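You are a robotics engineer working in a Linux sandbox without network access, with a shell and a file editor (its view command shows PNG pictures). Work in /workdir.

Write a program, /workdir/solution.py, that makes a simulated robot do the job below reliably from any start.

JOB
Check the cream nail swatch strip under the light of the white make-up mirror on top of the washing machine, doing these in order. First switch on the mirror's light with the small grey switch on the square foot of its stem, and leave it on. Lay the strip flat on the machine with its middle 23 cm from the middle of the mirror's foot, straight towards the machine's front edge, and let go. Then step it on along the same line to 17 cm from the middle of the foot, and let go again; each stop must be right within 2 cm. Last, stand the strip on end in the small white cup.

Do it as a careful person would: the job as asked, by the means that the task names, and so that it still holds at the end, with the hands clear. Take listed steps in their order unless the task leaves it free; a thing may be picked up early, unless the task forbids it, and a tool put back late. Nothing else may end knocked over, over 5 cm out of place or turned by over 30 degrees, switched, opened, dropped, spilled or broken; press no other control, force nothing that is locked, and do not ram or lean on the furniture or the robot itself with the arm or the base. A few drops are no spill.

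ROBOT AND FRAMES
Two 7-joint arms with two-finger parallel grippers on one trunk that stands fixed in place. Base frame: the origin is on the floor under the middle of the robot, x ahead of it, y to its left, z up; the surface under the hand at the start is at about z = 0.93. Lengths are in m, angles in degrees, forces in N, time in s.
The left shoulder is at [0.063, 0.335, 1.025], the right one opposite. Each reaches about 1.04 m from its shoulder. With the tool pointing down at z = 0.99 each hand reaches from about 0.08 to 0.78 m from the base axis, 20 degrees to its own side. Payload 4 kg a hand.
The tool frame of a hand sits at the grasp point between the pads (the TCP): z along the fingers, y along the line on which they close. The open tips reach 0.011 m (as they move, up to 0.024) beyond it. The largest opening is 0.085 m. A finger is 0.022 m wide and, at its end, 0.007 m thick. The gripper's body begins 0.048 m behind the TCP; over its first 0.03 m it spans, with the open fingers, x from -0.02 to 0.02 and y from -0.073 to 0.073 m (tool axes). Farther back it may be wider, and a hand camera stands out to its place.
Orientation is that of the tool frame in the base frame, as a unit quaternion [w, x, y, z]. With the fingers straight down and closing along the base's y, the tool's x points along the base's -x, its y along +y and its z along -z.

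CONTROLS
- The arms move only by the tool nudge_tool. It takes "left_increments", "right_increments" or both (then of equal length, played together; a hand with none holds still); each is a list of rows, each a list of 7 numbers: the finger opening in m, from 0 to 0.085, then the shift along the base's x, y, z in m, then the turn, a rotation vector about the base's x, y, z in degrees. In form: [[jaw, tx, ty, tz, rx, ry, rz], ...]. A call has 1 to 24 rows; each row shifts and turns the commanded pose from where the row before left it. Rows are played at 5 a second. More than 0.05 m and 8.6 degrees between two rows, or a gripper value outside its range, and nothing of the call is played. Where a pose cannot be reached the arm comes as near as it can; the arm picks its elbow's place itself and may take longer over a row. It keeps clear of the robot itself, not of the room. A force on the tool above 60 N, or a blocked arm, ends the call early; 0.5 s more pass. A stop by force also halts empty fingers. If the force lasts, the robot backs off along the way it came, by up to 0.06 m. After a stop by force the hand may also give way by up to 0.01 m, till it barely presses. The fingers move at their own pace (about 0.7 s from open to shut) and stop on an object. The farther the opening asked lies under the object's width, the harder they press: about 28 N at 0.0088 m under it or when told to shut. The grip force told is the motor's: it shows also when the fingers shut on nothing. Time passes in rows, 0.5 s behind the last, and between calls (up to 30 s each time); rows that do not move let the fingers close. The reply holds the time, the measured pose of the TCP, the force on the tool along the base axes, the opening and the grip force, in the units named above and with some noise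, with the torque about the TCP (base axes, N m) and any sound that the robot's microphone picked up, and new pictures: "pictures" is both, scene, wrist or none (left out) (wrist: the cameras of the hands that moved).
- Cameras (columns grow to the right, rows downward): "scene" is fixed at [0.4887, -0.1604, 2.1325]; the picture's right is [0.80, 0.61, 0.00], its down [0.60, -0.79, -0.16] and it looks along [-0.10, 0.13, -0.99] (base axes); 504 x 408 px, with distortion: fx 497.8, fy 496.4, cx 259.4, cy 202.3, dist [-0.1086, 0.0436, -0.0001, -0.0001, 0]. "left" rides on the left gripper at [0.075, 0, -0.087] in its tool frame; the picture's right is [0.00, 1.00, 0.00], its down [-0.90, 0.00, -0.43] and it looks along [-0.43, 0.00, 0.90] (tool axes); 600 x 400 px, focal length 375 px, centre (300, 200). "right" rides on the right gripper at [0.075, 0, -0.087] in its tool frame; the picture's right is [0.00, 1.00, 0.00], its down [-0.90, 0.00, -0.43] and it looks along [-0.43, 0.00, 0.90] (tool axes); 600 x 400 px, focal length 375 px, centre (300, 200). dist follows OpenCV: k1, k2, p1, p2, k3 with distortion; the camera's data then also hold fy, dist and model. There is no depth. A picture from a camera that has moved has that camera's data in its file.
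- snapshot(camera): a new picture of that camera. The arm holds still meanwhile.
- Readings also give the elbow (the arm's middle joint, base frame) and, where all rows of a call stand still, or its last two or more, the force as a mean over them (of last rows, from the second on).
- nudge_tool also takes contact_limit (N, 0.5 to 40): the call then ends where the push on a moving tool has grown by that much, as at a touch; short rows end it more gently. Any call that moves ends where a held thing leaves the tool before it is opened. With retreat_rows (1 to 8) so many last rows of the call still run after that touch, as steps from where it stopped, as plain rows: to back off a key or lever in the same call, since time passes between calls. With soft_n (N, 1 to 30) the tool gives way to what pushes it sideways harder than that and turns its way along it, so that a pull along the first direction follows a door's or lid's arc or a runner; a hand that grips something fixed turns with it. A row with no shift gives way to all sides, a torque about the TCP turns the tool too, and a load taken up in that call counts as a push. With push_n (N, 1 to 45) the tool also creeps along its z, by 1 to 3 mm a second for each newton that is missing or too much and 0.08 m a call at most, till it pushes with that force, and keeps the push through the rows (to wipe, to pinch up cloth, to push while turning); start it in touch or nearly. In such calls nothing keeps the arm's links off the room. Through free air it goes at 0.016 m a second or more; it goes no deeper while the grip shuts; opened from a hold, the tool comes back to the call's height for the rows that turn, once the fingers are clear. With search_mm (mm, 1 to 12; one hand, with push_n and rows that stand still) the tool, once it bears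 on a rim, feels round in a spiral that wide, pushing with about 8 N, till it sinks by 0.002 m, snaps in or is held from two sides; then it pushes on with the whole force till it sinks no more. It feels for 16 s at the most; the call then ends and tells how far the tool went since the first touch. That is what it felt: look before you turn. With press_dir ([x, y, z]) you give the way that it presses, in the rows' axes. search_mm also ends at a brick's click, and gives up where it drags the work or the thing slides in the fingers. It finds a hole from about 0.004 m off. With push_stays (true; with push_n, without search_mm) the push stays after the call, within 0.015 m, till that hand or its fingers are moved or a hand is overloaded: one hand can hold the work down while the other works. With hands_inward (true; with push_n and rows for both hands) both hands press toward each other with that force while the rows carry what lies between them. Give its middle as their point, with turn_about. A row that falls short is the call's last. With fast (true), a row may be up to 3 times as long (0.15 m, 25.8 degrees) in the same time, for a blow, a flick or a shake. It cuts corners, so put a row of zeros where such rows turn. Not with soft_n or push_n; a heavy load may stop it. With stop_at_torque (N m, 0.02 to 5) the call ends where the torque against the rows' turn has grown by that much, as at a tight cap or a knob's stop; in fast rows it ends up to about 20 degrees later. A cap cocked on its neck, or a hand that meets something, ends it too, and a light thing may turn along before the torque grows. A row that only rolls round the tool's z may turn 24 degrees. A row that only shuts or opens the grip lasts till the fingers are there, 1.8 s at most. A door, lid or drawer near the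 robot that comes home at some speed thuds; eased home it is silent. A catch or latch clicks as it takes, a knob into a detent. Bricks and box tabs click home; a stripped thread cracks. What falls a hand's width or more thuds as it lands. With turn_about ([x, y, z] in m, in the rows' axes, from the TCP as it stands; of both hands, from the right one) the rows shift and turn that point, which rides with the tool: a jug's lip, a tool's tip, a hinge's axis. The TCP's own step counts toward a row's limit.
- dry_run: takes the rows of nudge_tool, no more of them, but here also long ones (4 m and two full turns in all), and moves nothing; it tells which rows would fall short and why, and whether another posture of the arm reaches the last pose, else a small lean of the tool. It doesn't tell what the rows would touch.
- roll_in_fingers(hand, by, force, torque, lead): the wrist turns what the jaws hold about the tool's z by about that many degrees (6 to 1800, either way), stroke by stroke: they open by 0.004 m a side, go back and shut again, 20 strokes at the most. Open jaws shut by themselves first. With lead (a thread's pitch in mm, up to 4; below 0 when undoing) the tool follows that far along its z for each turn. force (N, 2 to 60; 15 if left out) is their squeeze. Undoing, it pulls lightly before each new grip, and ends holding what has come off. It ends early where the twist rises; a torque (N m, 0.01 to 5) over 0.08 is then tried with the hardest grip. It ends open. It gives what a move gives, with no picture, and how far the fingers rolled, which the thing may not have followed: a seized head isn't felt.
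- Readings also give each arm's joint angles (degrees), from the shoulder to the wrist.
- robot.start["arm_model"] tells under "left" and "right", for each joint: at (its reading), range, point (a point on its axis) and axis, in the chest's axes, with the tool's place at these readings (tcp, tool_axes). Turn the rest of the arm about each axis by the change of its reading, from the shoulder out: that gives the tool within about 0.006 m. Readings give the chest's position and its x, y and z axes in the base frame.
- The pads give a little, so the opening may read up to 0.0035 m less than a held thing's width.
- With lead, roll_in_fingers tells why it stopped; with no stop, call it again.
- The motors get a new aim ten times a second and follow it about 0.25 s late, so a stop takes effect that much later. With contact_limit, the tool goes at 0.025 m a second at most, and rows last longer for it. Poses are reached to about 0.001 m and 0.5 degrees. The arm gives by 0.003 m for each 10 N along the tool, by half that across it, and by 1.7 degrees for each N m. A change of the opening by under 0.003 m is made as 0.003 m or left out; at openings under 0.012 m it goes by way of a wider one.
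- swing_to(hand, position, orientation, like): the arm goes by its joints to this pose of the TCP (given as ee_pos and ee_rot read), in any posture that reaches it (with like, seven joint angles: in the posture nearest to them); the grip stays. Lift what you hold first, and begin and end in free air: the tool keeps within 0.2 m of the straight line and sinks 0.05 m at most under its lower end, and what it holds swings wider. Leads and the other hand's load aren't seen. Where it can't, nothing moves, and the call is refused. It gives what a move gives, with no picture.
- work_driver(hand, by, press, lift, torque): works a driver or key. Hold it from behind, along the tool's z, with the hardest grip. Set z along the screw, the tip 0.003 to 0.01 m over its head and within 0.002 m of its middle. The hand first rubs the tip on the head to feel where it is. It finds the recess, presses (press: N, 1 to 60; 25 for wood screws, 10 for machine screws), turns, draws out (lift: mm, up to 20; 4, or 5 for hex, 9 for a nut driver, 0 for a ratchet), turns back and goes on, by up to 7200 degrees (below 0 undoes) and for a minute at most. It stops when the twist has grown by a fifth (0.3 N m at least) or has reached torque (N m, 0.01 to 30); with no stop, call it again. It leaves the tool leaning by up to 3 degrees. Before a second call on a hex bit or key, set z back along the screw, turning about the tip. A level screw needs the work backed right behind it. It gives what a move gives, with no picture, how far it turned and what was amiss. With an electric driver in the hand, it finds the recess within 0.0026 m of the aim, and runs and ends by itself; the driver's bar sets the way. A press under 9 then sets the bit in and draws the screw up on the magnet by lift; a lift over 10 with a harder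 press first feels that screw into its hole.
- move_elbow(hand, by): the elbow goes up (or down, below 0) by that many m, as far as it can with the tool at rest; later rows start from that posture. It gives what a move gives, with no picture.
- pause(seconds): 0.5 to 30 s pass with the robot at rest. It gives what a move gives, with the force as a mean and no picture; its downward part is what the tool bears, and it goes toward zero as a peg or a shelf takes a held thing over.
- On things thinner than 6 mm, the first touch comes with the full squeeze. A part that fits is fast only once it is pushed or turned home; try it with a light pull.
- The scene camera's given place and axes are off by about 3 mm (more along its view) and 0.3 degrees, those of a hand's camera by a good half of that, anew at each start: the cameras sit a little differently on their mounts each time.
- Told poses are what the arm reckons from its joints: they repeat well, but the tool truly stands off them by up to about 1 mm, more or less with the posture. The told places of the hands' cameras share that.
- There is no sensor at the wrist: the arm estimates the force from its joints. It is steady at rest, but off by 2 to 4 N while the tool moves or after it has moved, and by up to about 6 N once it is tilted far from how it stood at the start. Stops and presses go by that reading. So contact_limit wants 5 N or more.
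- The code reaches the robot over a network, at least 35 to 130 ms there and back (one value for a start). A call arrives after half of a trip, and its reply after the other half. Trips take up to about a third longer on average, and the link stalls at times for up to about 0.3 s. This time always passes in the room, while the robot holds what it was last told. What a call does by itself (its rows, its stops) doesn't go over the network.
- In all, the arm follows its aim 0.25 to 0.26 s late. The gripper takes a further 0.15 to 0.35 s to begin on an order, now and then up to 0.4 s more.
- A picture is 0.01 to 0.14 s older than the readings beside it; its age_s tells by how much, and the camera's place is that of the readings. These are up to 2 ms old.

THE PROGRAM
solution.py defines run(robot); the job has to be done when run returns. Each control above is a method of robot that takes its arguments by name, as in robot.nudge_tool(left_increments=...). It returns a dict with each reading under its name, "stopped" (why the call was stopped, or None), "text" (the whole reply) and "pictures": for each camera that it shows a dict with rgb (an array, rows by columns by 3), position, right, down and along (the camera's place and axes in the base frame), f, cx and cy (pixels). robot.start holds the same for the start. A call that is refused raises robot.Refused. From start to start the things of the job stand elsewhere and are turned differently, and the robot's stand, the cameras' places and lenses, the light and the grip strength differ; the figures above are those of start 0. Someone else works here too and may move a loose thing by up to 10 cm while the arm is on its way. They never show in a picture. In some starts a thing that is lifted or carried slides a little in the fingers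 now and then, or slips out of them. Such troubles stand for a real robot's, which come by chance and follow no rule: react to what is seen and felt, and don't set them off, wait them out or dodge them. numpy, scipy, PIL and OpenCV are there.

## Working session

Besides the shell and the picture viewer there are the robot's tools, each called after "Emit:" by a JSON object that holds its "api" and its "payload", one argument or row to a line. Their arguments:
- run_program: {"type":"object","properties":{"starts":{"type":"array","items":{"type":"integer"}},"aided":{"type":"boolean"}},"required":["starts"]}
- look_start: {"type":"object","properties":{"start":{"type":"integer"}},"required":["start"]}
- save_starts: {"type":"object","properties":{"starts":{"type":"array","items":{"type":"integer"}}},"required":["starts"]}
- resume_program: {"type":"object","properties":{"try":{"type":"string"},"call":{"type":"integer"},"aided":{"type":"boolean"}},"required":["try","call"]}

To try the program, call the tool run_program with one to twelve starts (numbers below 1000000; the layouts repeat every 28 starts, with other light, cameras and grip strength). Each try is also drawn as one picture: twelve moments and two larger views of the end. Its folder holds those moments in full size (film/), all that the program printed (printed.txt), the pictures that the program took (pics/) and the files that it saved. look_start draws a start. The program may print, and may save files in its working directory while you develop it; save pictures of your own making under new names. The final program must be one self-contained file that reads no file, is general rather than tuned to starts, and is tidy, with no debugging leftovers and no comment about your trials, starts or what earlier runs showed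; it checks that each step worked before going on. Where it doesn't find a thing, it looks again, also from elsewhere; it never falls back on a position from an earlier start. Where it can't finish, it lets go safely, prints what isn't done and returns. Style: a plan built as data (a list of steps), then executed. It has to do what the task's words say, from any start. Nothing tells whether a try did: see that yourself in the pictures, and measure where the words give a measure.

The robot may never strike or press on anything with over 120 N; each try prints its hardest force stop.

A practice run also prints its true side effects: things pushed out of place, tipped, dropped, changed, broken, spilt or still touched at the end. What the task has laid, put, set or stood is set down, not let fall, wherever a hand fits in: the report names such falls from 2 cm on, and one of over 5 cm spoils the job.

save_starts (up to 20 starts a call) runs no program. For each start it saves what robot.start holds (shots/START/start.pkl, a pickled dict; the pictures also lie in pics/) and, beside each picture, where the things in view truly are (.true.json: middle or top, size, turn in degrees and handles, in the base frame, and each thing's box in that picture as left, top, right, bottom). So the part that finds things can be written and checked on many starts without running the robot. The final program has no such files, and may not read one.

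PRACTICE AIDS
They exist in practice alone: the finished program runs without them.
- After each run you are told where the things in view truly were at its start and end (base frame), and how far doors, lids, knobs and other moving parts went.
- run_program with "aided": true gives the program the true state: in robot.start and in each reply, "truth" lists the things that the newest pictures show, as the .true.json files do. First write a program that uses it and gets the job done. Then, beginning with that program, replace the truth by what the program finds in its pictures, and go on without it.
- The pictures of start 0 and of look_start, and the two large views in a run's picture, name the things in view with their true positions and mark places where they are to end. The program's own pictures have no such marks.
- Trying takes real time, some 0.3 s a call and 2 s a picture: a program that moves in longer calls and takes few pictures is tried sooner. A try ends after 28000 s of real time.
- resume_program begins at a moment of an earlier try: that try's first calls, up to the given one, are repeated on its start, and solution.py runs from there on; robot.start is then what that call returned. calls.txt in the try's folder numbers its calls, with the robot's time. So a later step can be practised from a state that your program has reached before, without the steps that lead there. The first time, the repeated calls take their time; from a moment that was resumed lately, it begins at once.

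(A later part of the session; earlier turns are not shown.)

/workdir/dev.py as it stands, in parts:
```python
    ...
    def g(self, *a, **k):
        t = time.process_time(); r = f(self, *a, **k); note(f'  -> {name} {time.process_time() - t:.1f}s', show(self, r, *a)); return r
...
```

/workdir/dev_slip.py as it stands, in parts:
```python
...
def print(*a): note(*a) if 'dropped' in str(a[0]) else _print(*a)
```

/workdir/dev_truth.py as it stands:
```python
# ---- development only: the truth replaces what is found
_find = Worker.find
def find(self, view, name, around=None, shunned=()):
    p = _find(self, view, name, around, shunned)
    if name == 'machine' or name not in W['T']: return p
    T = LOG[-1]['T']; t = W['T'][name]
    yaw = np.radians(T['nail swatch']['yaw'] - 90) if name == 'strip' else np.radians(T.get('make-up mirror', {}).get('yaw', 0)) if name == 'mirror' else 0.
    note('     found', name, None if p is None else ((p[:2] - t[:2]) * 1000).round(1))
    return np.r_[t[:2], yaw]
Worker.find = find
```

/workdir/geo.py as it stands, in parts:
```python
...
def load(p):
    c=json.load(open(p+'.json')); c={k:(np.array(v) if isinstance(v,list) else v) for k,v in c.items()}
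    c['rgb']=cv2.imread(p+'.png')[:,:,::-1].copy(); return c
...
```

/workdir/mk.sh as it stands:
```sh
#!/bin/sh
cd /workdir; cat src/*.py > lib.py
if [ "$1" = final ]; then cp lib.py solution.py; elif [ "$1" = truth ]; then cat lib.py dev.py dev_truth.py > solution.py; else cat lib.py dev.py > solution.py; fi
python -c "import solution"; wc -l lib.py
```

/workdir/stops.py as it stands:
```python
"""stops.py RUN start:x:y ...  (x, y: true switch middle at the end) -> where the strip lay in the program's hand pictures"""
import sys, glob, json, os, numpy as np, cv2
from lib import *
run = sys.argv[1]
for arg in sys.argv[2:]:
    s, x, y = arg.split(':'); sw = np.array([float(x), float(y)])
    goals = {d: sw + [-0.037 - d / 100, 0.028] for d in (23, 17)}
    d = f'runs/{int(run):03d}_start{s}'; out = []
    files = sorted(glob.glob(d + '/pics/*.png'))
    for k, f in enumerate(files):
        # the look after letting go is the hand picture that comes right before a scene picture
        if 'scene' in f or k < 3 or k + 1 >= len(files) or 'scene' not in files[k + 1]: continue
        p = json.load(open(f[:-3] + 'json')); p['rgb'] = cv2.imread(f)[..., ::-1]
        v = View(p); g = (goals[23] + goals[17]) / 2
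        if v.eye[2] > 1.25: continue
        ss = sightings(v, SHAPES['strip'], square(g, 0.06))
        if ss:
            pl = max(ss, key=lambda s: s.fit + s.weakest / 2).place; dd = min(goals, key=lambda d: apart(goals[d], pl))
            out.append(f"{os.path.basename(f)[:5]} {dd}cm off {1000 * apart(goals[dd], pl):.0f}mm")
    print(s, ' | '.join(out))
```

Emit:
{"api": "run_program", "payload": {
  "starts": [11213,11200,11201,11202,11203,11204,11205,11206,11207,11208]
}}

```text
start 11213: the program ran to its end; ended at 186 s after 83 calls; force stops 0; side effects: none; picture: runs/030_start11213/film.png
truly, at the start (base frame, m): mirror light switch middle [0.684, -0.096, 0.958], turned to -0.0 degrees (shut 0.0, open 24.0); nail swatch middle [0.633, -0.155, 0.937], turned 90.0 degrees; washer top top [0.675, -0.025, 0.93], turned -90.0 degrees; rinsing cup middle [0.436, 0.208, 0.968], turned 159.0 degrees; make-up mirror head middle [0.647, -0.037, 1.13], turned to 0.0 degrees (shut 0.0, open 60.0); washer power button middle [0.344, -0.205, 0.84], slid to -0.0 (shut 0.0, open 0.002); washer program dial middle [0.336, -0.02, 0.856], turned to -0.0 degrees (shut 0.0, open 315.0); washer soap drawer middle [0.427, 0.191, 0.85], slid to 0.0 (shut 0.0, open 0.2); washer start button middle [0.344, -0.31, 0.84], slid to -0.0 (shut 0.0, open 0.002); make-up mirror lid middle [0.617, -0.099, 0.956], turned to -0.0 degrees (shut 0.0, open 92.0); make-up mirror middle [0.647, -0.063, 1.03], turned 0.0 degrees
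truly, at the end (base frame, m): mirror light switch middle [0.684, -0.094, 0.958], turned to 24.0 degrees (shut 0.0, open 24.0); nail swatch middle [0.438, 0.206, 0.989], turned -70.0 degrees; washer top top [0.675, -0.025, 0.93], turned -90.0 degrees; rinsing cup middle [0.436, 0.208, 0.968], turned 159.0 degrees; lint screen middle [0.5, -0.54, 0.954], turned 0.0 degrees; dryer water tank middle [0.418, -0.482, 0.848], slid to 0.0 (shut 0.0, open 0.2); washer soap drawer middle [0.427, 0.191, 0.85], slid to 0.0 (shut 0.0, open 0.2); dryer program dial middle [0.336, -0.695, 0.856], turned to -0.0 degrees (shut 0.0, open 315.0)
truly, parts that move: mirror light switch turns from 0 (shut) to 24 (open) degrees: -0 at the start, -0 to 24 on the way, 24 at the end; make-up mirror head turns from 0 (shut) to 60 (open) degrees: 0 at the start, 0 to 0 on the way, 0 at the end; washer power button slides from 0 (shut) to 2 (open) mm: -0 at the start, -0 to -0 on the way, -0 at the end; washer program dial turns from 0 (shut) to 315 (open) degrees: -0 at the start, -0 to -0 on the way, -0 at the end; washer soap drawer slides from 0 (shut) to 200 (open) mm: 0 at the start, 0 to 0 on the way, 0 at the end; washer start button slides from 0 (shut) to 2 (open) mm: -0 at the start, -0 to -0 on the way, -0 at the end; make-up mirror lid turns from 0 (shut) to 92 (open) degrees: -0 at the start, -0 to -0 on the way, -0 at the end; dryer water tank slides from 0 (shut) to 200 (open) mm: 0 at the start, 0 to 0 on the way, 0 at the end
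Done: switch on the mirror's light
Done: lay the strip 23 cm from the mirror's foot
Done: step the strip on to 17 cm from the mirror's foot
Done: stand the strip on end in the cup

start 11200: the program ran to its end; ended at 160 s after 75 calls; force stops 0; side effects: none; picture: runs/030_start11200/film.png
truly, at the start (base frame, m): mirror light switch middle [0.7, -0.114, 0.958], turned to -0.0 degrees (shut 0.0, open 24.0); nail swatch middle [0.368, -0.072, 0.937], turned 90.0 degrees; washer top top [0.625, -0.025, 0.93], turned -90.0 degrees; rinsing cup middle [0.507, 0.134, 0.968], turned 37.0 degrees; make-up mirror head middle [0.663, -0.055, 1.13], turned to 0.0 degrees (shut 0.0, open 60.0); washer soap drawer middle [0.377, 0.191, 0.85], slid to 0.0 (shut 0.0, open 0.2); washer program dial middle [0.286, -0.02, 0.856], turned to -0.0 degrees (shut 0.0, open 315.0); gel polish pot middle [0.57, -0.283, 0.939], turned 0.0 degrees; washer power button middle [0.294, -0.205, 0.84], slid to -0.0 (shut 0.0, open 0.002); washer start button middle [0.294, -0.31, 0.84], slid to -0.0 (shut 0.0, open 0.002); make-up mirror lid middle [0.633, -0.117, 0.956], turned to -0.0 degrees (shut 0.0, open 92.0); make-up mirror middle [0.663, -0.081, 1.03], turned 0.0 degrees
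truly, at the end (base frame, m): mirror light switch middle [0.7, -0.112, 0.958], turned to 24.0 degrees (shut 0.0, open 24.0); nail swatch middle [0.508, 0.135, 0.989], turned -50.0 degrees; washer top top [0.625, -0.025, 0.93], turned -90.0 degrees; rinsing cup middle [0.507, 0.134, 0.968], turned 37.0 degrees; lint screen middle [0.45, -0.54, 0.954], turned 0.0 degrees; dryer water tank middle [0.368, -0.482, 0.848], slid to 0.0 (shut 0.0, open 0.2); gel polish pot middle [0.57, -0.283, 0.939], turned 0.0 degrees; lint ball middle [0.42, -0.7, 0.935], turned 150.0 degrees; washer soap drawer middle [0.377, 0.191, 0.85], slid to 0.0 (shut 0.0, open 0.2); lint ball middle [0.39, -0.74, 0.935], turned 0.0 degrees; water heater dial middle [0.435, 0.748, 0.96], turned to 90.0 degrees (shut 0.0, open 180.0); dryer program dial middle [0.286, -0.695, 0.856], turned to -0.0 degrees (shut 0.0, open 315.0); lint ball middle [0.52, -0.73, 0.935], turned 100.0 degrees; lint ball middle [0.45, -0.78, 0.935], turned 50.0 degrees
truly, parts that move: mirror light switch turns from 0 (shut) to 24 (open) degrees: -0 at the start, -0 to 24 on the way, 24 at the end; make-up mirror head turns from 0 (shut) to 60 (open) degrees: 0 at the start, 0 to 0 on the way, 0 at the end; washer soap drawer slides from 0 (shut) to 200 (open) mm: 0 at the start, 0 to 0 on the way, 0 at the end; washer program dial turns from 0 (shut) to 315 (open) degrees: -0 at the start, -0 to -0 on the way, -0 at the end; washer power button slides from 0 (shut) to 2 (open) mm: -0 at the start, -0 to -0 on the way, -0 at the end; washer start button slides from 0 (shut) to 2 (open) mm: -0 at the start, -0 to -0 on the way, -0 at the end; make-up mirror lid turns from 0 (shut) to 92 (open) degrees: -0 at the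 start, -0 to -0 on the way, -0 at the end; water heater dial turns from 0 (shut) to 180 (open) degrees: 90 at the start, 90 to 90 on the way, 90 at the end
Done: switch on the mirror's light
Done: lay the strip 23 cm from the mirror's foot
Done: step the strip on to 17 cm from the mirror's foot
Done: stand the strip on end in the cup

start 11201: the program ran to its end; ended at 205 s after 82 calls; force stops 0; side effects: none; picture: runs/030_start11201/film.png
truly, at the start (base frame, m): mirror light switch middle [0.748, -0.02, 0.958], turned to -0.0 degrees (shut 0.0, open 24.0); nail swatch middle [0.428, -0.126, 0.937], turned 90.0 degrees; washer top top [0.625, 0.025, 0.93], turned -90.0 degrees; rinsing cup middle [0.457, 0.168, 0.968], turned 11.0 degrees; washer soap drawer middle [0.377, 0.241, 0.85], slid to 0.0 (shut 0.0, open 0.2); washer power button middle [0.294, -0.155, 0.84], slid to -0.0 (shut 0.0, open 0.002); washer program dial middle [0.286, 0.03, 0.856], turned to -0.0 degrees (shut 0.0, open 315.0); washer start button middle [0.294, -0.26, 0.84], slid to -0.0 (shut 0.0, open 0.002); make-up mirror head middle [0.711, 0.039, 1.13], turned to 0.0 degrees (shut 0.0, open 60.0); lint screen middle [0.45, -0.49, 0.954], turned 0.0 degrees; make-up mirror lid middle [0.681, -0.023, 0.956], turned to -0.0 degrees (shut 0.0, open 92.0); dryer water tank middle [0.368, -0.432, 0.848], slid to 0.0 (shut 0.0, open 0.2)
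truly, at the end (base frame, m): mirror light switch middle [0.748, -0.018, 0.958], turned to 24.0 degrees (shut 0.0, open 24.0); nail swatch middle [0.457, 0.171, 0.989], turned 10.0 degrees; washer top top [0.625, 0.025, 0.93], turned -90.0 degrees; rinsing cup middle [0.457, 0.168, 0.968], turned 11.0 degrees; lint screen middle [0.45, -0.49, 0.954], turned 0.0 degrees; dryer water tank middle [0.368, -0.432, 0.848], slid to 0.0 (shut 0.0, open 0.2); lint ball middle [0.42, -0.65, 0.935], turned 150.0 degrees; lint ball middle [0.39, -0.69, 0.935], turned 0.0 degrees; washer soap drawer middle [0.377, 0.241, 0.85], slid to 0.0 (shut 0.0, open 0.2); dryer program dial middle [0.286, -0.645, 0.856], turned to -0.0 degrees (shut 0.0, open 315.0); lint ball middle [0.52, -0.68, 0.935], turned 100.0 degrees; lint ball middle [0.45, -0.73, 0.935], turned 50.0 degrees; water heater dial middle [0.435, 0.798, 0.96], turned to 90.0 degrees (shut 0.0, open 180.0)
truly, parts that move: mirror light switch turns from 0 (shut) to 24 (open) degrees: -0 at the start, -0 to 24 on the way, 24 at the end; washer soap drawer slides from 0 (shut) to 200 (open) mm: 0 at the start, 0 to 0 on the way, 0 at the end; washer power button slides from 0 (shut) to 2 (open) mm: -0 at the start, -0 to -0 on the way, -0 at the end; washer program dial turns from 0 (shut) to 315 (open) degrees: -0 at the start, -0 to -0 on the way, -0 at the end; washer start button slides from 0 (shut) to 2 (open) mm: -0 at the start, -0 to -0 on the way, -0 at the end; make-up mirror head turns from 0 (shut) to 60 (open) degrees: 0 at the start, 0 to 0 on the way, 0 at the end; make-up mirror lid turns from 0 (shut) to 92 (open) degrees: -0 at the start, -0 to -0 on the way, -0 at the end; dryer water tank slides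 from 0 (shut) to 200 (open) mm: 0 at the start, 0 to 0 on the way, 0 at the end
Done: switch on the mirror's light
Done: lay the strip 23 cm from the mirror's foot
Done: step the strip on to 17 cm from the mirror's foot
Done: stand the strip on end in the cup

start 11202: the program ran to its end; ended at 305 s after 120 calls; force stops 0; side effects: none; picture: runs/030_start11202/film.png
truly, at the start (base frame, m): mirror light switch middle [0.716, 0.011, 0.958], turned to -0.0 degrees (shut 0.0, open 24.0); nail swatch middle [0.587, -0.238, 0.937], turned 90.0 degrees; washer top top [0.625, -0.075, 0.93], turned -90.0 degrees; rinsing cup middle [0.341, 0.082, 0.968], turned -164.0 degrees; make-up mirror head middle [0.679, 0.07, 1.13], turned to 0.0 degrees (shut 0.0, open 60.0); washer soap drawer middle [0.377, 0.141, 0.85], slid to 0.0 (shut 0.0, open 0.2); washer program dial middle [0.286, -0.07, 0.856], turned to -0.0 degrees (shut 0.0, open 315.0); washer power button middle [0.294, -0.255, 0.84], slid to -0.0 (shut 0.0, open 0.002); make-up mirror lid middle [0.649, 0.008, 0.956], turned to -0.0 degrees (shut 0.0, open 92.0); washer start button middle [0.294, -0.36, 0.84], slid to -0.0 (shut 0.0, open 0.002); make-up mirror middle [0.679, 0.044, 1.03], turned 0.0 degrees
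truly, at the end (base frame, m): mirror light switch middle [0.716, 0.012, 0.958], turned to 24.0 degrees (shut 0.0, open 24.0); nail swatch middle [0.342, 0.083, 0.989], turned 170.0 degrees; washer top top [0.625, -0.075, 0.93], turned -90.0 degrees; rinsing cup middle [0.341, 0.082, 0.968], turned -164.0 degrees; gel polish pot middle [0.532, -0.36, 0.939], turned 0.0 degrees; lint screen middle [0.45, -0.59, 0.954], turned 0.0 degrees; dryer water tank middle [0.368, -0.532, 0.848], slid to 0.0 (shut 0.0, open 0.2); water heater dial middle [0.435, 0.698, 0.96], turned to 90.0 degrees (shut 0.0, open 180.0); lint ball middle [0.42, -0.75, 0.935], turned 150.0 degrees; washer soap drawer middle [0.377, 0.141, 0.85], slid to 0.0 (shut 0.0, open 0.2); lint ball middle [0.39, -0.79, 0.935], turned 0.0 degrees; dryer program dial middle [0.286, -0.745, 0.856], turned to -0.0 degrees (shut 0.0, open 315.0)
truly, parts that move: mirror light switch turns from 0 (shut) to 24 (open) degrees: -0 at the start, -0 to 24 on the way, 24 at the end; make-up mirror head turns from 0 (shut) to 60 (open) degrees: 0 at the start, 0 to 0 on the way, 0 at the end; washer soap drawer slides from 0 (shut) to 200 (open) mm: 0 at the start, 0 to 0 on the way, 0 at the end; washer program dial turns from 0 (shut) to 315 (open) degrees: -0 at the start, -0 to -0 on the way, -0 at the end; washer power button slides from 0 (shut) to 2 (open) mm: -0 at the start, -0 to -0 on the way, -0 at the end; make-up mirror lid turns from 0 (shut) to 92 (open) degrees: -0 at the start, -0 to -0 on the way, -0 at the end; washer start button slides from 0 (shut) to 2 (open) mm: -0 at the start, -0 to -0 on the way, -0 at the end; water heater dial turns from 0 (shut) to 180 (open) degrees: 90 at the start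, 90 to 90 on the way, 90 at the end
Done: switch on the mirror's light
Setback while trying to lay the strip 23 cm from the mirror's foot: stopped in row 6 (right hand): the held thing left the tool; the commanded pose is now the measured one
Done: lay the strip 23 cm from the mirror's foot
Done: step the strip on to 17 cm from the mirror's foot
Setback while trying to stand the strip on end in the cup: there is no way to the strip
Done: stand the strip on end in the cup

start 11203: the program ran to its end; ended at 164 s after 70 calls; force stops 0; side effects: none; picture: runs/030_start11203/film.png
truly, at the start (base frame, m): mirror light switch middle [0.94, -0.098, 0.958], turned to -0.0 degrees (shut 0.0, open 24.0); nail swatch middle [0.549, -0.33, 0.937], turned 90.0 degrees; washer top top [0.725, -0.025, 0.93], turned -90.0 degrees; rinsing cup middle [0.453, 0.216, 0.968], turned -112.0 degrees; washer power button middle [0.394, -0.205, 0.84], slid to -0.0 (shut 0.0, open 0.002); washer program dial middle [0.386, -0.02, 0.856], turned to -0.0 degrees (shut 0.0, open 315.0); washer soap drawer middle [0.477, 0.191, 0.85], slid to 0.0 (shut 0.0, open 0.2); washer start button middle [0.394, -0.31, 0.84], slid to -0.0 (shut 0.0, open 0.002); gel polish pot middle [0.67, -0.208, 0.939], turned 0.0 degrees
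truly, at the end (base frame, m): mirror light switch middle [0.94, -0.097, 0.958], turned to 24.0 degrees (shut 0.0, open 24.0); nail swatch middle [0.454, 0.216, 0.989], turned -10.0 degrees; washer top top [0.725, -0.025, 0.93], turned -90.0 degrees; rinsing cup middle [0.453, 0.216, 0.968], turned -111.0 degrees; lint screen middle [0.55, -0.54, 0.954], turned 0.0 degrees; washer start button middle [0.394, -0.31, 0.84], slid to -0.0 (shut 0.0, open 0.002); dryer water tank middle [0.468, -0.482, 0.848], slid to 0.0 (shut 0.0, open 0.2); washer power button middle [0.394, -0.205, 0.84], slid to -0.0 (shut 0.0, open 0.002); washer soap drawer middle [0.477, 0.191, 0.85], slid to 0.0 (shut 0.0, open 0.2); dryer program dial middle [0.386, -0.695, 0.856], turned to -0.0 degrees (shut 0.0, open 315.0)
truly, parts that move: mirror light switch turns from 0 (shut) to 24 (open) degrees: -0 at the start, -0 to 24 on the way, 24 at the end; washer power button slides from 0 (shut) to 2 (open) mm: -0 at the start, -0 to -0 on the way, -0 at the end; washer program dial turns from 0 (shut) to 315 (open) degrees: -0 at the start, -0 to -0 on the way, -0 at the end; washer soap drawer slides from 0 (shut) to 200 (open) mm: 0 at the start, 0 to 0 on the way, 0 at the end; washer start button slides from 0 (shut) to 2 (open) mm: -0 at the start, -0 to -0 on the way, -0 at the end; dryer water tank slides from 0 (shut) to 200 (open) mm: 0 at the start, 0 to 0 on the way, 0 at the end; dryer program dial turns from 0 (shut) to 315 (open) degrees: -0 at the start, -0 to -0 on the way, -0 at the end; make-up mirror lid turns from 0 (shut) to 92 (open) degrees: -0 at the start, -0 to -0 on the way, -0 at the end
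Done: switch on the mirror's light
Done: lay the strip 23 cm from the mirror's foot
Done: step the strip on to 17 cm from the mirror's foot
Done: stand the strip on end in the cup

start 11204: the program ran to its end; ended at 174 s after 74 calls; force stops 0; side effects: none; picture: runs/030_start11204/film.png
truly, at the start (base frame, m): mirror light switch middle [0.904, -0.075, 0.958], turned to -0.0 degrees (shut 0.0, open 24.0); nail swatch middle [0.779, -0.194, 0.937], turned 90.0 degrees; washer top top [0.675, -0.025, 0.93], turned -90.0 degrees; rinsing cup middle [0.834, 0.167, 0.968], turned -16.0 degrees; washer power button middle [0.344, -0.205, 0.84], slid to -0.0 (shut 0.0, open 0.002); washer soap drawer middle [0.427, 0.191, 0.85], slid to 0.0 (shut 0.0, open 0.2); washer program dial middle [0.336, -0.02, 0.856], turned to -0.0 degrees (shut 0.0, open 315.0); washer start button middle [0.344, -0.31, 0.84], slid to -0.0 (shut 0.0, open 0.002)
truly, at the end (base frame, m): mirror light switch middle [0.902, -0.078, 0.958], turned to 23.9 degrees (shut 0.0, open 24.0); nail swatch middle [0.833, 0.165, 0.989], turned -131.0 degrees; washer top top [0.675, -0.025, 0.93], turned -90.0 degrees; rinsing cup middle [0.834, 0.167, 0.968], turned -16.0 degrees; lint screen middle [0.5, -0.54, 0.954], turned 0.0 degrees; dryer water tank middle [0.418, -0.482, 0.848], slid to 0.0 (shut 0.0, open 0.2); lint ball middle [0.47, -0.7, 0.935], turned 150.0 degrees; washer soap drawer middle [0.427, 0.191, 0.85], slid to 0.0 (shut 0.0, open 0.2); lint ball middle [0.44, -0.74, 0.935], turned 0.0 degrees; dryer program dial middle [0.336, -0.695, 0.856], turned to -0.0 degrees (shut 0.0, open 315.0); water heater dial middle [0.485, 0.748, 0.96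], turned to 90.0 degrees (shut 0.0, open 180.0); lint ball middle [0.57, -0.73, 0.935], turned 100.0 degrees
truly, parts that move: mirror light switch turns from 0 (shut) to 24 (open) degrees: -0 at the start, -0 to 24 on the way, 23.9 at the end; washer power button slides from 0 (shut) to 2 (open) mm: -0 at the start, -0 to -0 on the way, -0 at the end; washer soap drawer slides from 0 (shut) to 200 (open) mm: 0 at the start, 0 to 0 on the way, 0 at the end; washer program dial turns from 0 (shut) to 315 (open) degrees: -0 at the start, -0 to -0 on the way, -0 at the end; washer start button slides from 0 (shut) to 2 (open) mm: -0 at the start, -0 to -0 on the way, -0 at the end; water heater dial turns from 0 (shut) to 180 (open) degrees: 90 at the start, 90 to 90 on the way, 90 at the end; dryer water tank slides from 0 (shut) to 200 (open) mm: 0 at the start, 0 to 0 on the way, 0 at the end; make-up mirror lid turns from 0 (shut) to 92 (open) degrees: -0 at the start, -0 to -0 on the way, -0 at the end
Done: switch on the mirror's light
Done: lay the strip 23 cm from the mirror's foot
Done: step the strip on to 17 cm from the mirror's foot
Done: stand the strip on end in the cup

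start 11205: the program ran to its end; ended at 208 s after 79 calls; force stops 0; side effects: none; picture: runs/030_start11205/film.png
truly, at the start (base frame, m): mirror light switch middle [0.708, 0.168, 0.958], turned to -0.0 degrees (shut 0.0, open 24.0); nail swatch middle [0.356, -0.311, 0.937], turned 90.0 degrees; washer top top [0.625, -0.025, 0.93], turned -90.0 degrees; rinsing cup middle [0.406, -0.065, 0.968], turned 93.0 degrees; washer soap drawer middle [0.377, 0.191, 0.85], slid to 0.0 (shut 0.0, open 0.2); washer program dial middle [0.286, -0.02, 0.856], turned to -0.0 degrees (shut 0.0, open 315.0); make-up mirror head middle [0.671, 0.227, 1.13], turned to 0.0 degrees (shut 0.0, open 60.0); gel polish pot middle [0.531, -0.31, 0.939], turned 0.0 degrees; washer power button middle [0.294, -0.205, 0.84], slid to -0.0 (shut 0.0, open 0.002); make-up mirror lid middle [0.641, 0.165, 0.956], turned to -0.0 degrees (shut 0.0, open 92.0); washer start button middle [0.294, -0.31, 0.84], slid to -0.0 (shut 0.0, open 0.002); make-up mirror middle [0.671, 0.201, 1.03], turned 0.0 degrees
truly, at the end (base frame, m): mirror light switch middle [0.708, 0.17, 0.958], turned to 24.0 degrees (shut 0.0, open 24.0); nail swatch middle [0.405, -0.063, 0.989], turned -170.0 degrees; washer top top [0.625, -0.025, 0.93], turned -90.0 degrees; rinsing cup middle [0.406, -0.065, 0.968], turned 93.0 degrees; lint screen middle [0.45, -0.54, 0.954], turned 0.0 degrees; gel polish pot middle [0.531, -0.31, 0.939], turned 0.0 degrees; dryer water tank middle [0.368, -0.482, 0.848], slid to 0.0 (shut 0.0, open 0.2); washer soap drawer middle [0.377, 0.191, 0.85], slid to 0.0 (shut 0.0, open 0.2); make-up mirror head middle [0.671, 0.227, 1.13], turned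 to 0.0 degrees (shut 0.0, open 60.0); dryer program dial middle [0.286, -0.695, 0.856], turned to -0.0 degrees (shut 0.0, open 315.0); make-up mirror lid middle [0.641, 0.165, 0.956], turned to -0.0 degrees (shut 0.0, open 92.0); make-up mirror middle [0.671, 0.201, 1.03], turned 0.0 degrees
truly, parts that move: mirror light switch turns from 0 (shut) to 24 (open) degrees: -0 at the start, -0 to 24 on the way, 24 at the end; washer soap drawer slides from 0 (shut) to 200 (open) mm: 0 at the start, 0 to 0 on the way, 0 at the end; washer program dial turns from 0 (shut) to 315 (open) degrees: -0 at the start, -0 to -0 on the way, -0 at the end; make-up mirror head turns from 0 (shut) to 60 (open) degrees: 0 at the start, 0 to 0 on the way, 0 at the end; washer power button slides from 0 (shut) to 2 (open) mm: -0 at the start, -0 to -0 on the way, -0 at the end; make-up mirror lid turns from 0 (shut) to 92 (open) degrees: -0 at the start, -0 to -0 on the way, -0 at the end; washer start button slides from 0 (shut) to 2 (open) mm: -0 at the start, -0 to -0 on the way, -0 at the end; dryer water tank slides from 0 (shut) to 200 (open) mm: 0 at the start, 0 to 0 on the way, 0 at the end
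Done: switch on the mirror's light
Done: lay the strip 23 cm from the mirror's foot
Done: step the strip on to 17 cm from the mirror's foot
Done: stand the strip on end in the cup

start 11206: the program ran to its end; ended at 200 s after 91 calls; force stops 0; side effects: none; picture: runs/030_start11206/film.png
truly, at the start (base frame, m): mirror light switch middle [0.682, -0.107, 0.958], turned to -0.0 degrees (shut 0.0, open 24.0); nail swatch middle [0.408, -0.264, 0.937], turned 90.0 degrees; washer top top [0.675, -0.025, 0.93], turned -90.0 degrees; rinsing cup middle [0.448, 0.135, 0.968], turned 113.0 degrees; make-up mirror head middle [0.645, -0.048, 1.13], turned to 0.0 degrees (shut 0.0, open 60.0); washer program dial middle [0.336, -0.02, 0.856], turned to -0.0 degrees (shut 0.0, open 315.0); washer soap drawer middle [0.427, 0.191, 0.85], slid to 0.0 (shut 0.0, open 0.2); washer power button middle [0.344, -0.205, 0.84], slid to -0.0 (shut 0.0, open 0.002); washer start button middle [0.344, -0.31, 0.84], slid to -0.0 (shut 0.0, open 0.002); make-up mirror lid middle [0.615, -0.11, 0.956], turned to -0.0 degrees (shut 0.0, open 92.0); make-up mirror middle [0.645, -0.074, 1.03], turned 0.0 degrees
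truly, at the end (base frame, m): mirror light switch middle [0.682, -0.105, 0.958], turned to 24.0 degrees (shut 0.0, open 24.0); nail swatch middle [0.452, 0.138, 0.989], turned -31.0 degrees; washer top top [0.675, -0.025, 0.93], turned -90.0 degrees; rinsing cup middle [0.448, 0.135, 0.968], turned 113.0 degrees; lint screen middle [0.5, -0.54, 0.954], turned 0.0 degrees; dryer water tank middle [0.418, -0.482, 0.848], slid to 0.0 (shut 0.0, open 0.2); washer power button middle [0.344, -0.205, 0.84], slid to -0.0 (shut 0.0, open 0.002); lint ball middle [0.47, -0.7, 0.935], turned 150.0 degrees; washer soap drawer middle [0.427, 0.191, 0.85], slid to 0.0 (shut 0.0, open 0.2); lint ball middle [0.44, -0.74, 0.935], turned 0.0 degrees; dryer program dial middle [0.336, -0.695, 0.856], turned to -0.0 degrees (shut 0.0, open 315.0); gel polish pot middle [0.687, -0.31, 0.939], turned 0.0 degrees; lint ball middle [0.57, -0.73, 0.935], turned 100.0 degrees
truly, parts that move: mirror light switch turns from 0 (shut) to 24 (open) degrees: -0 at the start, -0 to 24 on the way, 24 at the end; make-up mirror head turns from 0 (shut) to 60 (open) degrees: 0 at the start, 0 to 0 on the way, 0 at the end; washer program dial turns from 0 (shut) to 315 (open) degrees: -0 at the start, -0 to -0 on the way, -0 at the end; washer soap drawer slides from 0 (shut) to 200 (open) mm: 0 at the start, 0 to 0 on the way, 0 at the end; washer power button slides from 0 (shut) to 2 (open) mm: -0 at the start, -0 to -0 on the way, -0 at the end; washer start button slides from 0 (shut) to 2 (open) mm: -0 at the start, -0 to -0 on the way, -0 at the end; make-up mirror lid turns from 0 (shut) to 92 (open) degrees: -0 at the start, -0 to -0 on the way, -0 at the end; dryer water tank slides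 from 0 (shut) to 200 (open) mm: 0 at the start, 0 to 0 on the way, 0 at the end
Done: switch on the mirror's light
Setback while trying to lay the strip 23 cm from the mirror's foot: the strip lies 1.5 cm off its stop
Done: lay the strip 23 cm from the mirror's foot
Done: step the strip on to 17 cm from the mirror's foot
Done: stand the strip on end in the cup

start 11207: the program ran to its end; ended at 174 s after 73 calls; force stops 0; side effects: none; picture: runs/030_start11207/film.png
truly, at the start (base frame, m): mirror light switch middle [0.909, 0.003, 0.958], turned to -0.0 degrees (shut 0.0, open 24.0); nail swatch middle [0.479, -0.243, 0.937], turned 90.0 degrees; washer top top [0.675, 0.025, 0.93], turned -90.0 degrees; rinsing cup middle [0.489, 0.308, 0.968], turned -94.0 degrees; washer power button middle [0.344, -0.155, 0.84], slid to -0.0 (shut 0.0, open 0.002); washer program dial middle [0.336, 0.03, 0.856], turned to -0.0 degrees (shut 0.0, open 315.0); washer soap drawer middle [0.427, 0.241, 0.85], slid to 0.0 (shut 0.0, open 0.2); washer start button middle [0.344, -0.26, 0.84], slid to -0.0 (shut 0.0, open 0.002); gel polish pot middle [0.671, -0.26, 0.939], turned 0.0 degrees
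truly, at the end (base frame, m): mirror light switch middle [0.909, 0.004, 0.958], turned to 24.0 degrees (shut 0.0, open 24.0); nail swatch middle [0.492, 0.31, 0.989], turned -30.0 degrees; washer top top [0.675, 0.025, 0.93], turned -90.0 degrees; rinsing cup middle [0.489, 0.308, 0.968], turned -94.0 degrees; lint screen middle [0.5, -0.49, 0.954], turned 0.0 degrees; dryer water tank middle [0.418, -0.432, 0.848], slid to 0.0 (shut 0.0, open 0.2); lint ball middle [0.47, -0.65, 0.935], turned 150.0 degrees; washer soap drawer middle [0.427, 0.241, 0.85], slid to 0.0 (shut 0.0, open 0.2); dryer program dial middle [0.336, -0.645, 0.856], turned to -0.0 degrees (shut 0.0, open 315.0); gel polish pot middle [0.671, -0.26, 0.939], turned 0.0 degrees
truly, parts that move: mirror light switch turns from 0 (shut) to 24 (open) degrees: -0 at the start, -0 to 24 on the way, 24 at the end; washer power button slides from 0 (shut) to 2 (open) mm: -0 at the start, -0 to -0 on the way, -0 at the end; washer program dial turns from 0 (shut) to 315 (open) degrees: -0 at the start, -0 to -0 on the way, -0 at the end; washer soap drawer slides from 0 (shut) to 200 (open) mm: 0 at the start, 0 to 0 on the way, 0 at the end; washer start button slides from 0 (shut) to 2 (open) mm: -0 at the start, -0 to -0 on the way, -0 at the end; dryer water tank slides from 0 (shut) to 200 (open) mm: 0 at the start, 0 to 0 on the way, 0 at the end; make-up mirror lid turns from 0 (shut) to 92 (open) degrees: -0 at the start, -0 to -0 on the way, -0 at the end; make-up mirror head turns from 0 (shut) to 60 (open) degrees: 0 at the start, 0 to 0 on the way, 0 at the end
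Done: switch on the mirror's light
Done: lay the strip 23 cm from the mirror's foot
Done: step the strip on to 17 cm from the mirror's foot
Done: stand the strip on end in the cup

start 11208: the program ran to its end; ended at 208 s after 89 calls; force stops 0; side effects: none; picture: runs/030_start11208/film.png
truly, at the start (base frame, m): mirror light switch middle [0.919, -0.045, 0.958], turned to -0.0 degrees (shut 0.0, open 24.0); nail swatch middle [0.439, 0.079, 0.937], turned 90.0 degrees; washer top top [0.675, 0.025, 0.93], turned -90.0 degrees; rinsing cup middle [0.584, 0.1, 0.968], turned 178.0 degrees; washer power button middle [0.344, -0.155, 0.84], slid to -0.0 (shut 0.0, open 0.002); washer program dial middle [0.336, 0.03, 0.856], turned to -0.0 degrees (shut 0.0, open 315.0); washer soap drawer middle [0.427, 0.241, 0.85], slid to 0.0 (shut 0.0, open 0.2); washer start button middle [0.344, -0.26, 0.84], slid to -0.0 (shut 0.0, open 0.002); gel polish pot middle [0.663, -0.26, 0.939], turned 0.0 degrees
truly, at the end (base frame, m): mirror light switch middle [0.919, -0.043, 0.958], turned to 24.0 degrees (shut 0.0, open 24.0); nail swatch middle [0.58, 0.103, 0.989], turned -30.0 degrees; washer top top [0.675, 0.025, 0.93], turned -90.0 degrees; rinsing cup middle [0.585, 0.1, 0.968], turned 178.0 degrees; lint screen middle [0.5, -0.49, 0.954], turned 0.0 degrees; dryer water tank middle [0.418, -0.432, 0.848], slid to 0.0 (shut 0.0, open 0.2); lint ball middle [0.47, -0.65, 0.935], turned 150.0 degrees; lint ball middle [0.44, -0.69, 0.935], turned 0.0 degrees; washer soap drawer middle [0.427, 0.241, 0.85], slid to 0.0 (shut 0.0, open 0.2); dryer program dial middle [0.336, -0.645, 0.856], turned to -0.0 degrees (shut 0.0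, open 315.0); lint ball middle [0.57, -0.68, 0.935], turned 100.0 degrees; gel polish pot middle [0.663, -0.26, 0.939], turned 0.0 degrees
truly, parts that move: mirror light switch turns from 0 (shut) to 24 (open) degrees: -0 at the start, -0 to 24 on the way, 24 at the end; washer power button slides from 0 (shut) to 2 (open) mm: -0 at the start, -0 to -0 on the way, -0 at the end; washer program dial turns from 0 (shut) to 315 (open) degrees: -0 at the start, -0 to -0 on the way, -0 at the end; washer soap drawer slides from 0 (shut) to 200 (open) mm: 0 at the start, 0 to 0 on the way, 0 at the end; washer start button slides from 0 (shut) to 2 (open) mm: -0 at the start, -0 to -0 on the way, -0 at the end; dryer water tank slides from 0 (shut) to 200 (open) mm: 0 at the start, 0 to 0 on the way, 0 at the end; dryer program dial turns from 0 (shut) to 315 (open) degrees: -0 at the start, -0 to -0 on the way, -0 at the end; make-up mirror lid turns from 0 (shut) to 92 (open) degrees: -0 at the start, -0 to -0 on the way, -0 at the end
Done: switch on the mirror's light
Setback while trying to lay the strip 23 cm from the mirror's foot: stopped in row 5 (left hand): the held thing left the tool; the commanded pose is now the measured one
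Done: lay the strip 23 cm from the mirror's foot
Done: step the strip on to 17 cm from the mirror's foot
Done: stand the strip on end in the cup
```

```bash
cd /workdir && md5sum solution.py final_v4.py && export OMP_NUM_THREADS=1 && python stops.py 30 11213:.684:-.094 11200:.7:-.112 11201:.748:-.018 11202:.716:.012 11203:.94:-.097 11204:.902:-.078 11205:.708:.17 11206:.682:-.105 11207:.909:.004 11208:.919:-.043; ls runs/030_start11202/pics | grep png | tr '\n' ' '; echo; ls runs/030_start11206/pics | grep png | tr '\n' ' '; echo; cut -c1-170 runs/030_start11202/calls.txt | sed -n '66,95p'
```

```text
ea75a145f96323b627cd3ba112633884  solution.py
ea75a145f96323b627cd3ba112633884  final_v4.py
11213 056_r 23cm off 3mm | 077_r 17cm off 3mm | 088_l 17cm off 2mm
11200 042_l 23cm off 4mm | 063_l 17cm off 5mm | 071_l 17cm off 4mm
11201 042_l 23cm off 1mm | 063_l 17cm off 2mm
11202 060_r 23cm off 8mm | 084_l 17cm off 3mm | 092_r 17cm off 8mm | 129_l 23cm off 45mm
11203 039_r 23cm off 9mm | 060_r 17cm off 8mm | 068_r 17cm off 7mm
11204 038_r 23cm off 11mm | 064_l 17cm off 7mm | 072_l 17cm off 8mm
11205 041_r 23cm off 5mm | 068_l 17cm off 4mm | 079_r 17cm off 1mm
11206 039_r 23cm off 6mm | 063_r 23cm off 5mm | 083_r 17cm off 6mm | 091_r 17cm off 7mm
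11207 040_r 23cm off 8mm | 064_l 17cm off 4mm | 072_l 17cm off 4mm
11208 062_r 23cm off 1mm | 082_r 17cm off 2mm | 090_r 17cm off 3mm
000_left.png 000_right.png 000_scene.png 005_scene.png 008_right.png 012_right.png 019_right.png 020_scene.png 023_right.png 027_right.png 040_scene.png 043_right.png 047_right.png 060_right.png 061_scene.png 062_scene.png 069_left.png 072_left.png 084_left.png 085_scene.png 086_scene.png 092_right.png 096_scene.png 099_left.png 102_left.png 114_left.png 116_left.png 120_left.png 122_scene.png 125_left.png 129_left.png 133_scene.png 136_left.png 139_left.png 148_scene.png 
000_left.png 000_right.png 000_scene.png 005_scene.png 008_right.png 012_right.png 019_right.png 020_scene.png 023_right.png 027_right.png 039_right.png 040_scene.png 044_scene.png 047_right.png 051_right.png 063_right.png 064_scene.png 065_scene.png 068_right.png 071_right.png 083_right.png 084_scene.png 085_scene.png 088_right.png 091_right.png 096_scene.png 100_right.png 102_right.png 113_scene.png 
66 169.5 s snapshot
67 169.7 s snapshot
68 177.5 s nudge_tool
69 180.8 s nudge_tool
70 181.6 s swing_to
71 185.3 s nudge_tool
72 185.5 s snapshot
73 190.2 s nudge_tool
74 191.1 s swing_to
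75 191.2 s snapshot
76 208.1 s nudge_tool
77 208.2 s snapshot
78 211.0 s nudge_tool
79 215.0 s nudge_tool
80 215.1 s snapshot
81 218.0 s nudge_tool
82 219.7 s nudge_tool
83 221.1 s nudge_tool
84 222.6 s nudge_tool
85 225.5 s nudge_tool
86 226.9 s nudge_tool
87 228.2 s nudge_tool
88 230.0 s nudge_tool
89 231.8 s nudge_tool
90 232.0 s snapshot
91 237.9 s nudge_tool
92 238.1 s snapshot
93 240.7 s nudge_tool
94 244.6 s nudge_tool
95 244.8 s snapshot
```

View /workdir/runs/030_start11202/film.png

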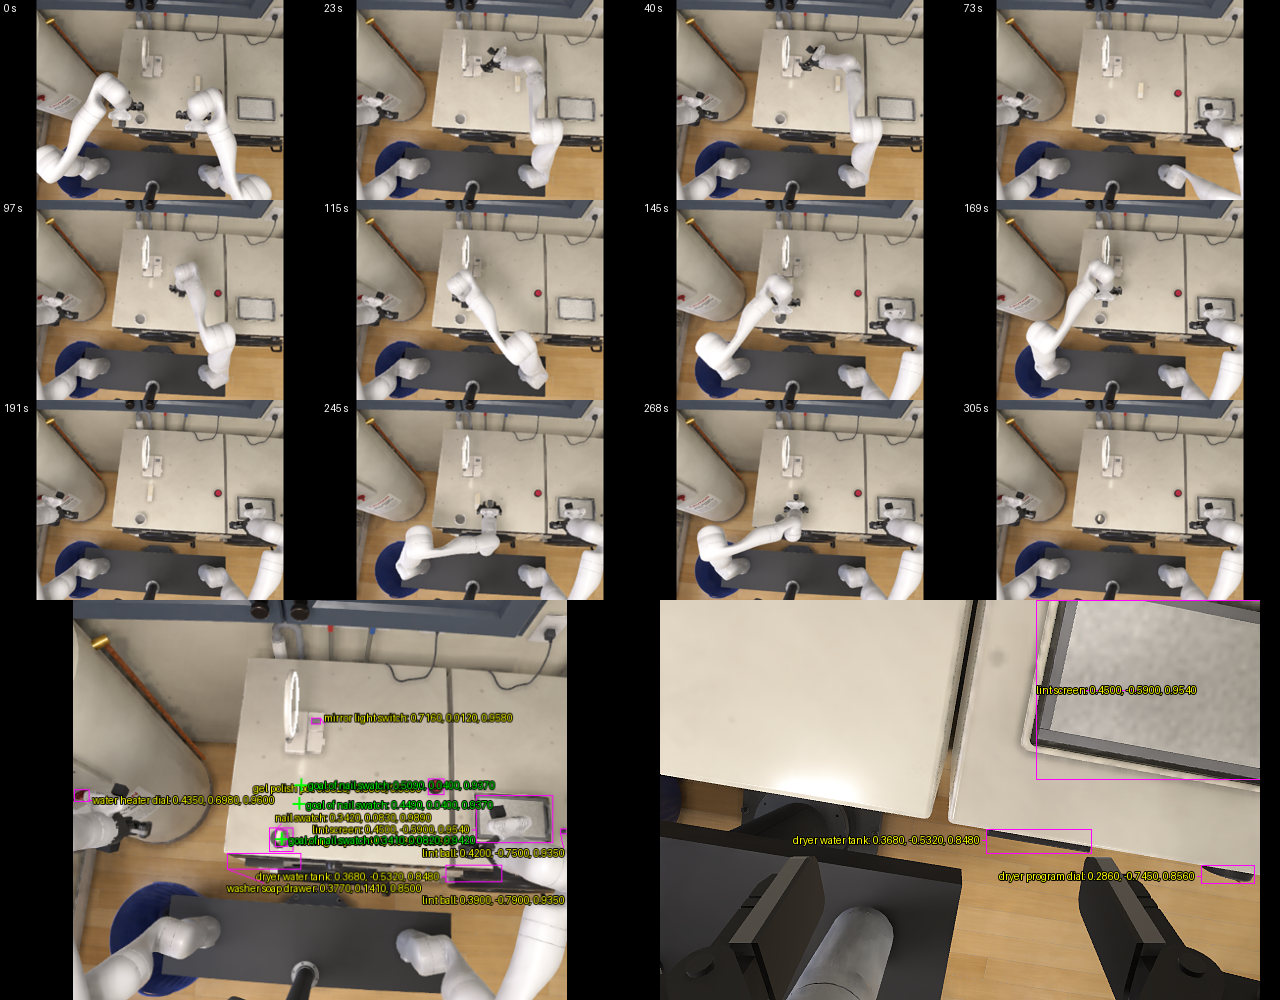

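```bash
cd /workdir && ./mk.sh && cat > truestops.py <<'E'
import sys,glob,pickle,numpy as np
for d in sorted(glob.glob(f'runs/{int(sys.argv[1]):03d}_*')):
    L=pickle.load(open(d+'/log.pkl','rb')); out=[]; sw=None
    for e in L:
        if 'mirror light switch' in e['T']: sw=np.array(e['T']['mirror light switch']['centre'][:2])
        st=e['stack']
        if 'lay' in st and 'shift_strip' in st and 'approach' not in st and 'strip' in e['truth']:
            p=e['truth']['strip'][:2]; g={k:sw+[-.037-k/100,.028] for k in (23,17)}; k=min(g,key=lambda k:np.linalg.norm(g[k]-p))
            out.append(f"{k}: true {((p-g[k])*1000).round(0)} aim {((e['places']['stop'][:2]-g[k])*1000).round(0)} yaw {np.degrees(e['places']['machine'][2]):.1f}")
    print(d[5:],' | '.join(out))
E
python truestops.py 28; python truestops.py 29
```

```text
1251 lib.py
028_start125 23: true [-0.  2.] aim [-1.  2.] yaw -0.1 | 17: true [3. 2.] aim [-1.  2.] yaw -0.1
028_start1413 23: true [2. 4.] aim [1. 2.] yaw -0.1 | 17: true [3. 1.] aim [1. 2.] yaw -0.1
028_start8413 23: true [-0.  1.] aim [-1. -1.] yaw -0.2 | 17: true [1. 0.] aim [-1. -1.] yaw -0.2
029_start0 23: true [1. 1.] aim [0. 3.] yaw -0.3 | 17: true [2. 1.] aim [0. 2.] yaw -0.3
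029_start10 23: true [4. 2.] aim [3. 1.] yaw 0.3 | 17: true [5. 3.] aim [3. 1.] yaw 0.3
029_start12 23: true [ 1. -1.] aim [-0. -1.] yaw 0.1 | 17: true [ 3. -1.] aim [-0. -1.] yaw 0.1
029_start14 23: true [0. 3.] aim [2. 1.] yaw 0.1 | 17: true [2. 1.] aim [2. 1.] yaw 0.1
029_start2 23: true [3. 0.] aim [ 3. -0.] yaw -0.3 | 17: true [ 6. -1.] aim [ 3. -1.] yaw -0.3
029_start4 23: true [2. 0.] aim [ 2. -2.] yaw 0.0 | 17: true [2. 0.] aim [ 2. -2.] yaw 0.0
029_start6 23: true [-1.  1.] aim [1. 2.] yaw -0.0 | 17: true [-0.  3.] aim [1. 2.] yaw -0.0
029_start8 23: true [ 1. -0.] aim [-0.  0.] yaw -0.1 | 17: true [ 1. -0.] aim [-0.  0.] yaw -0.1
```

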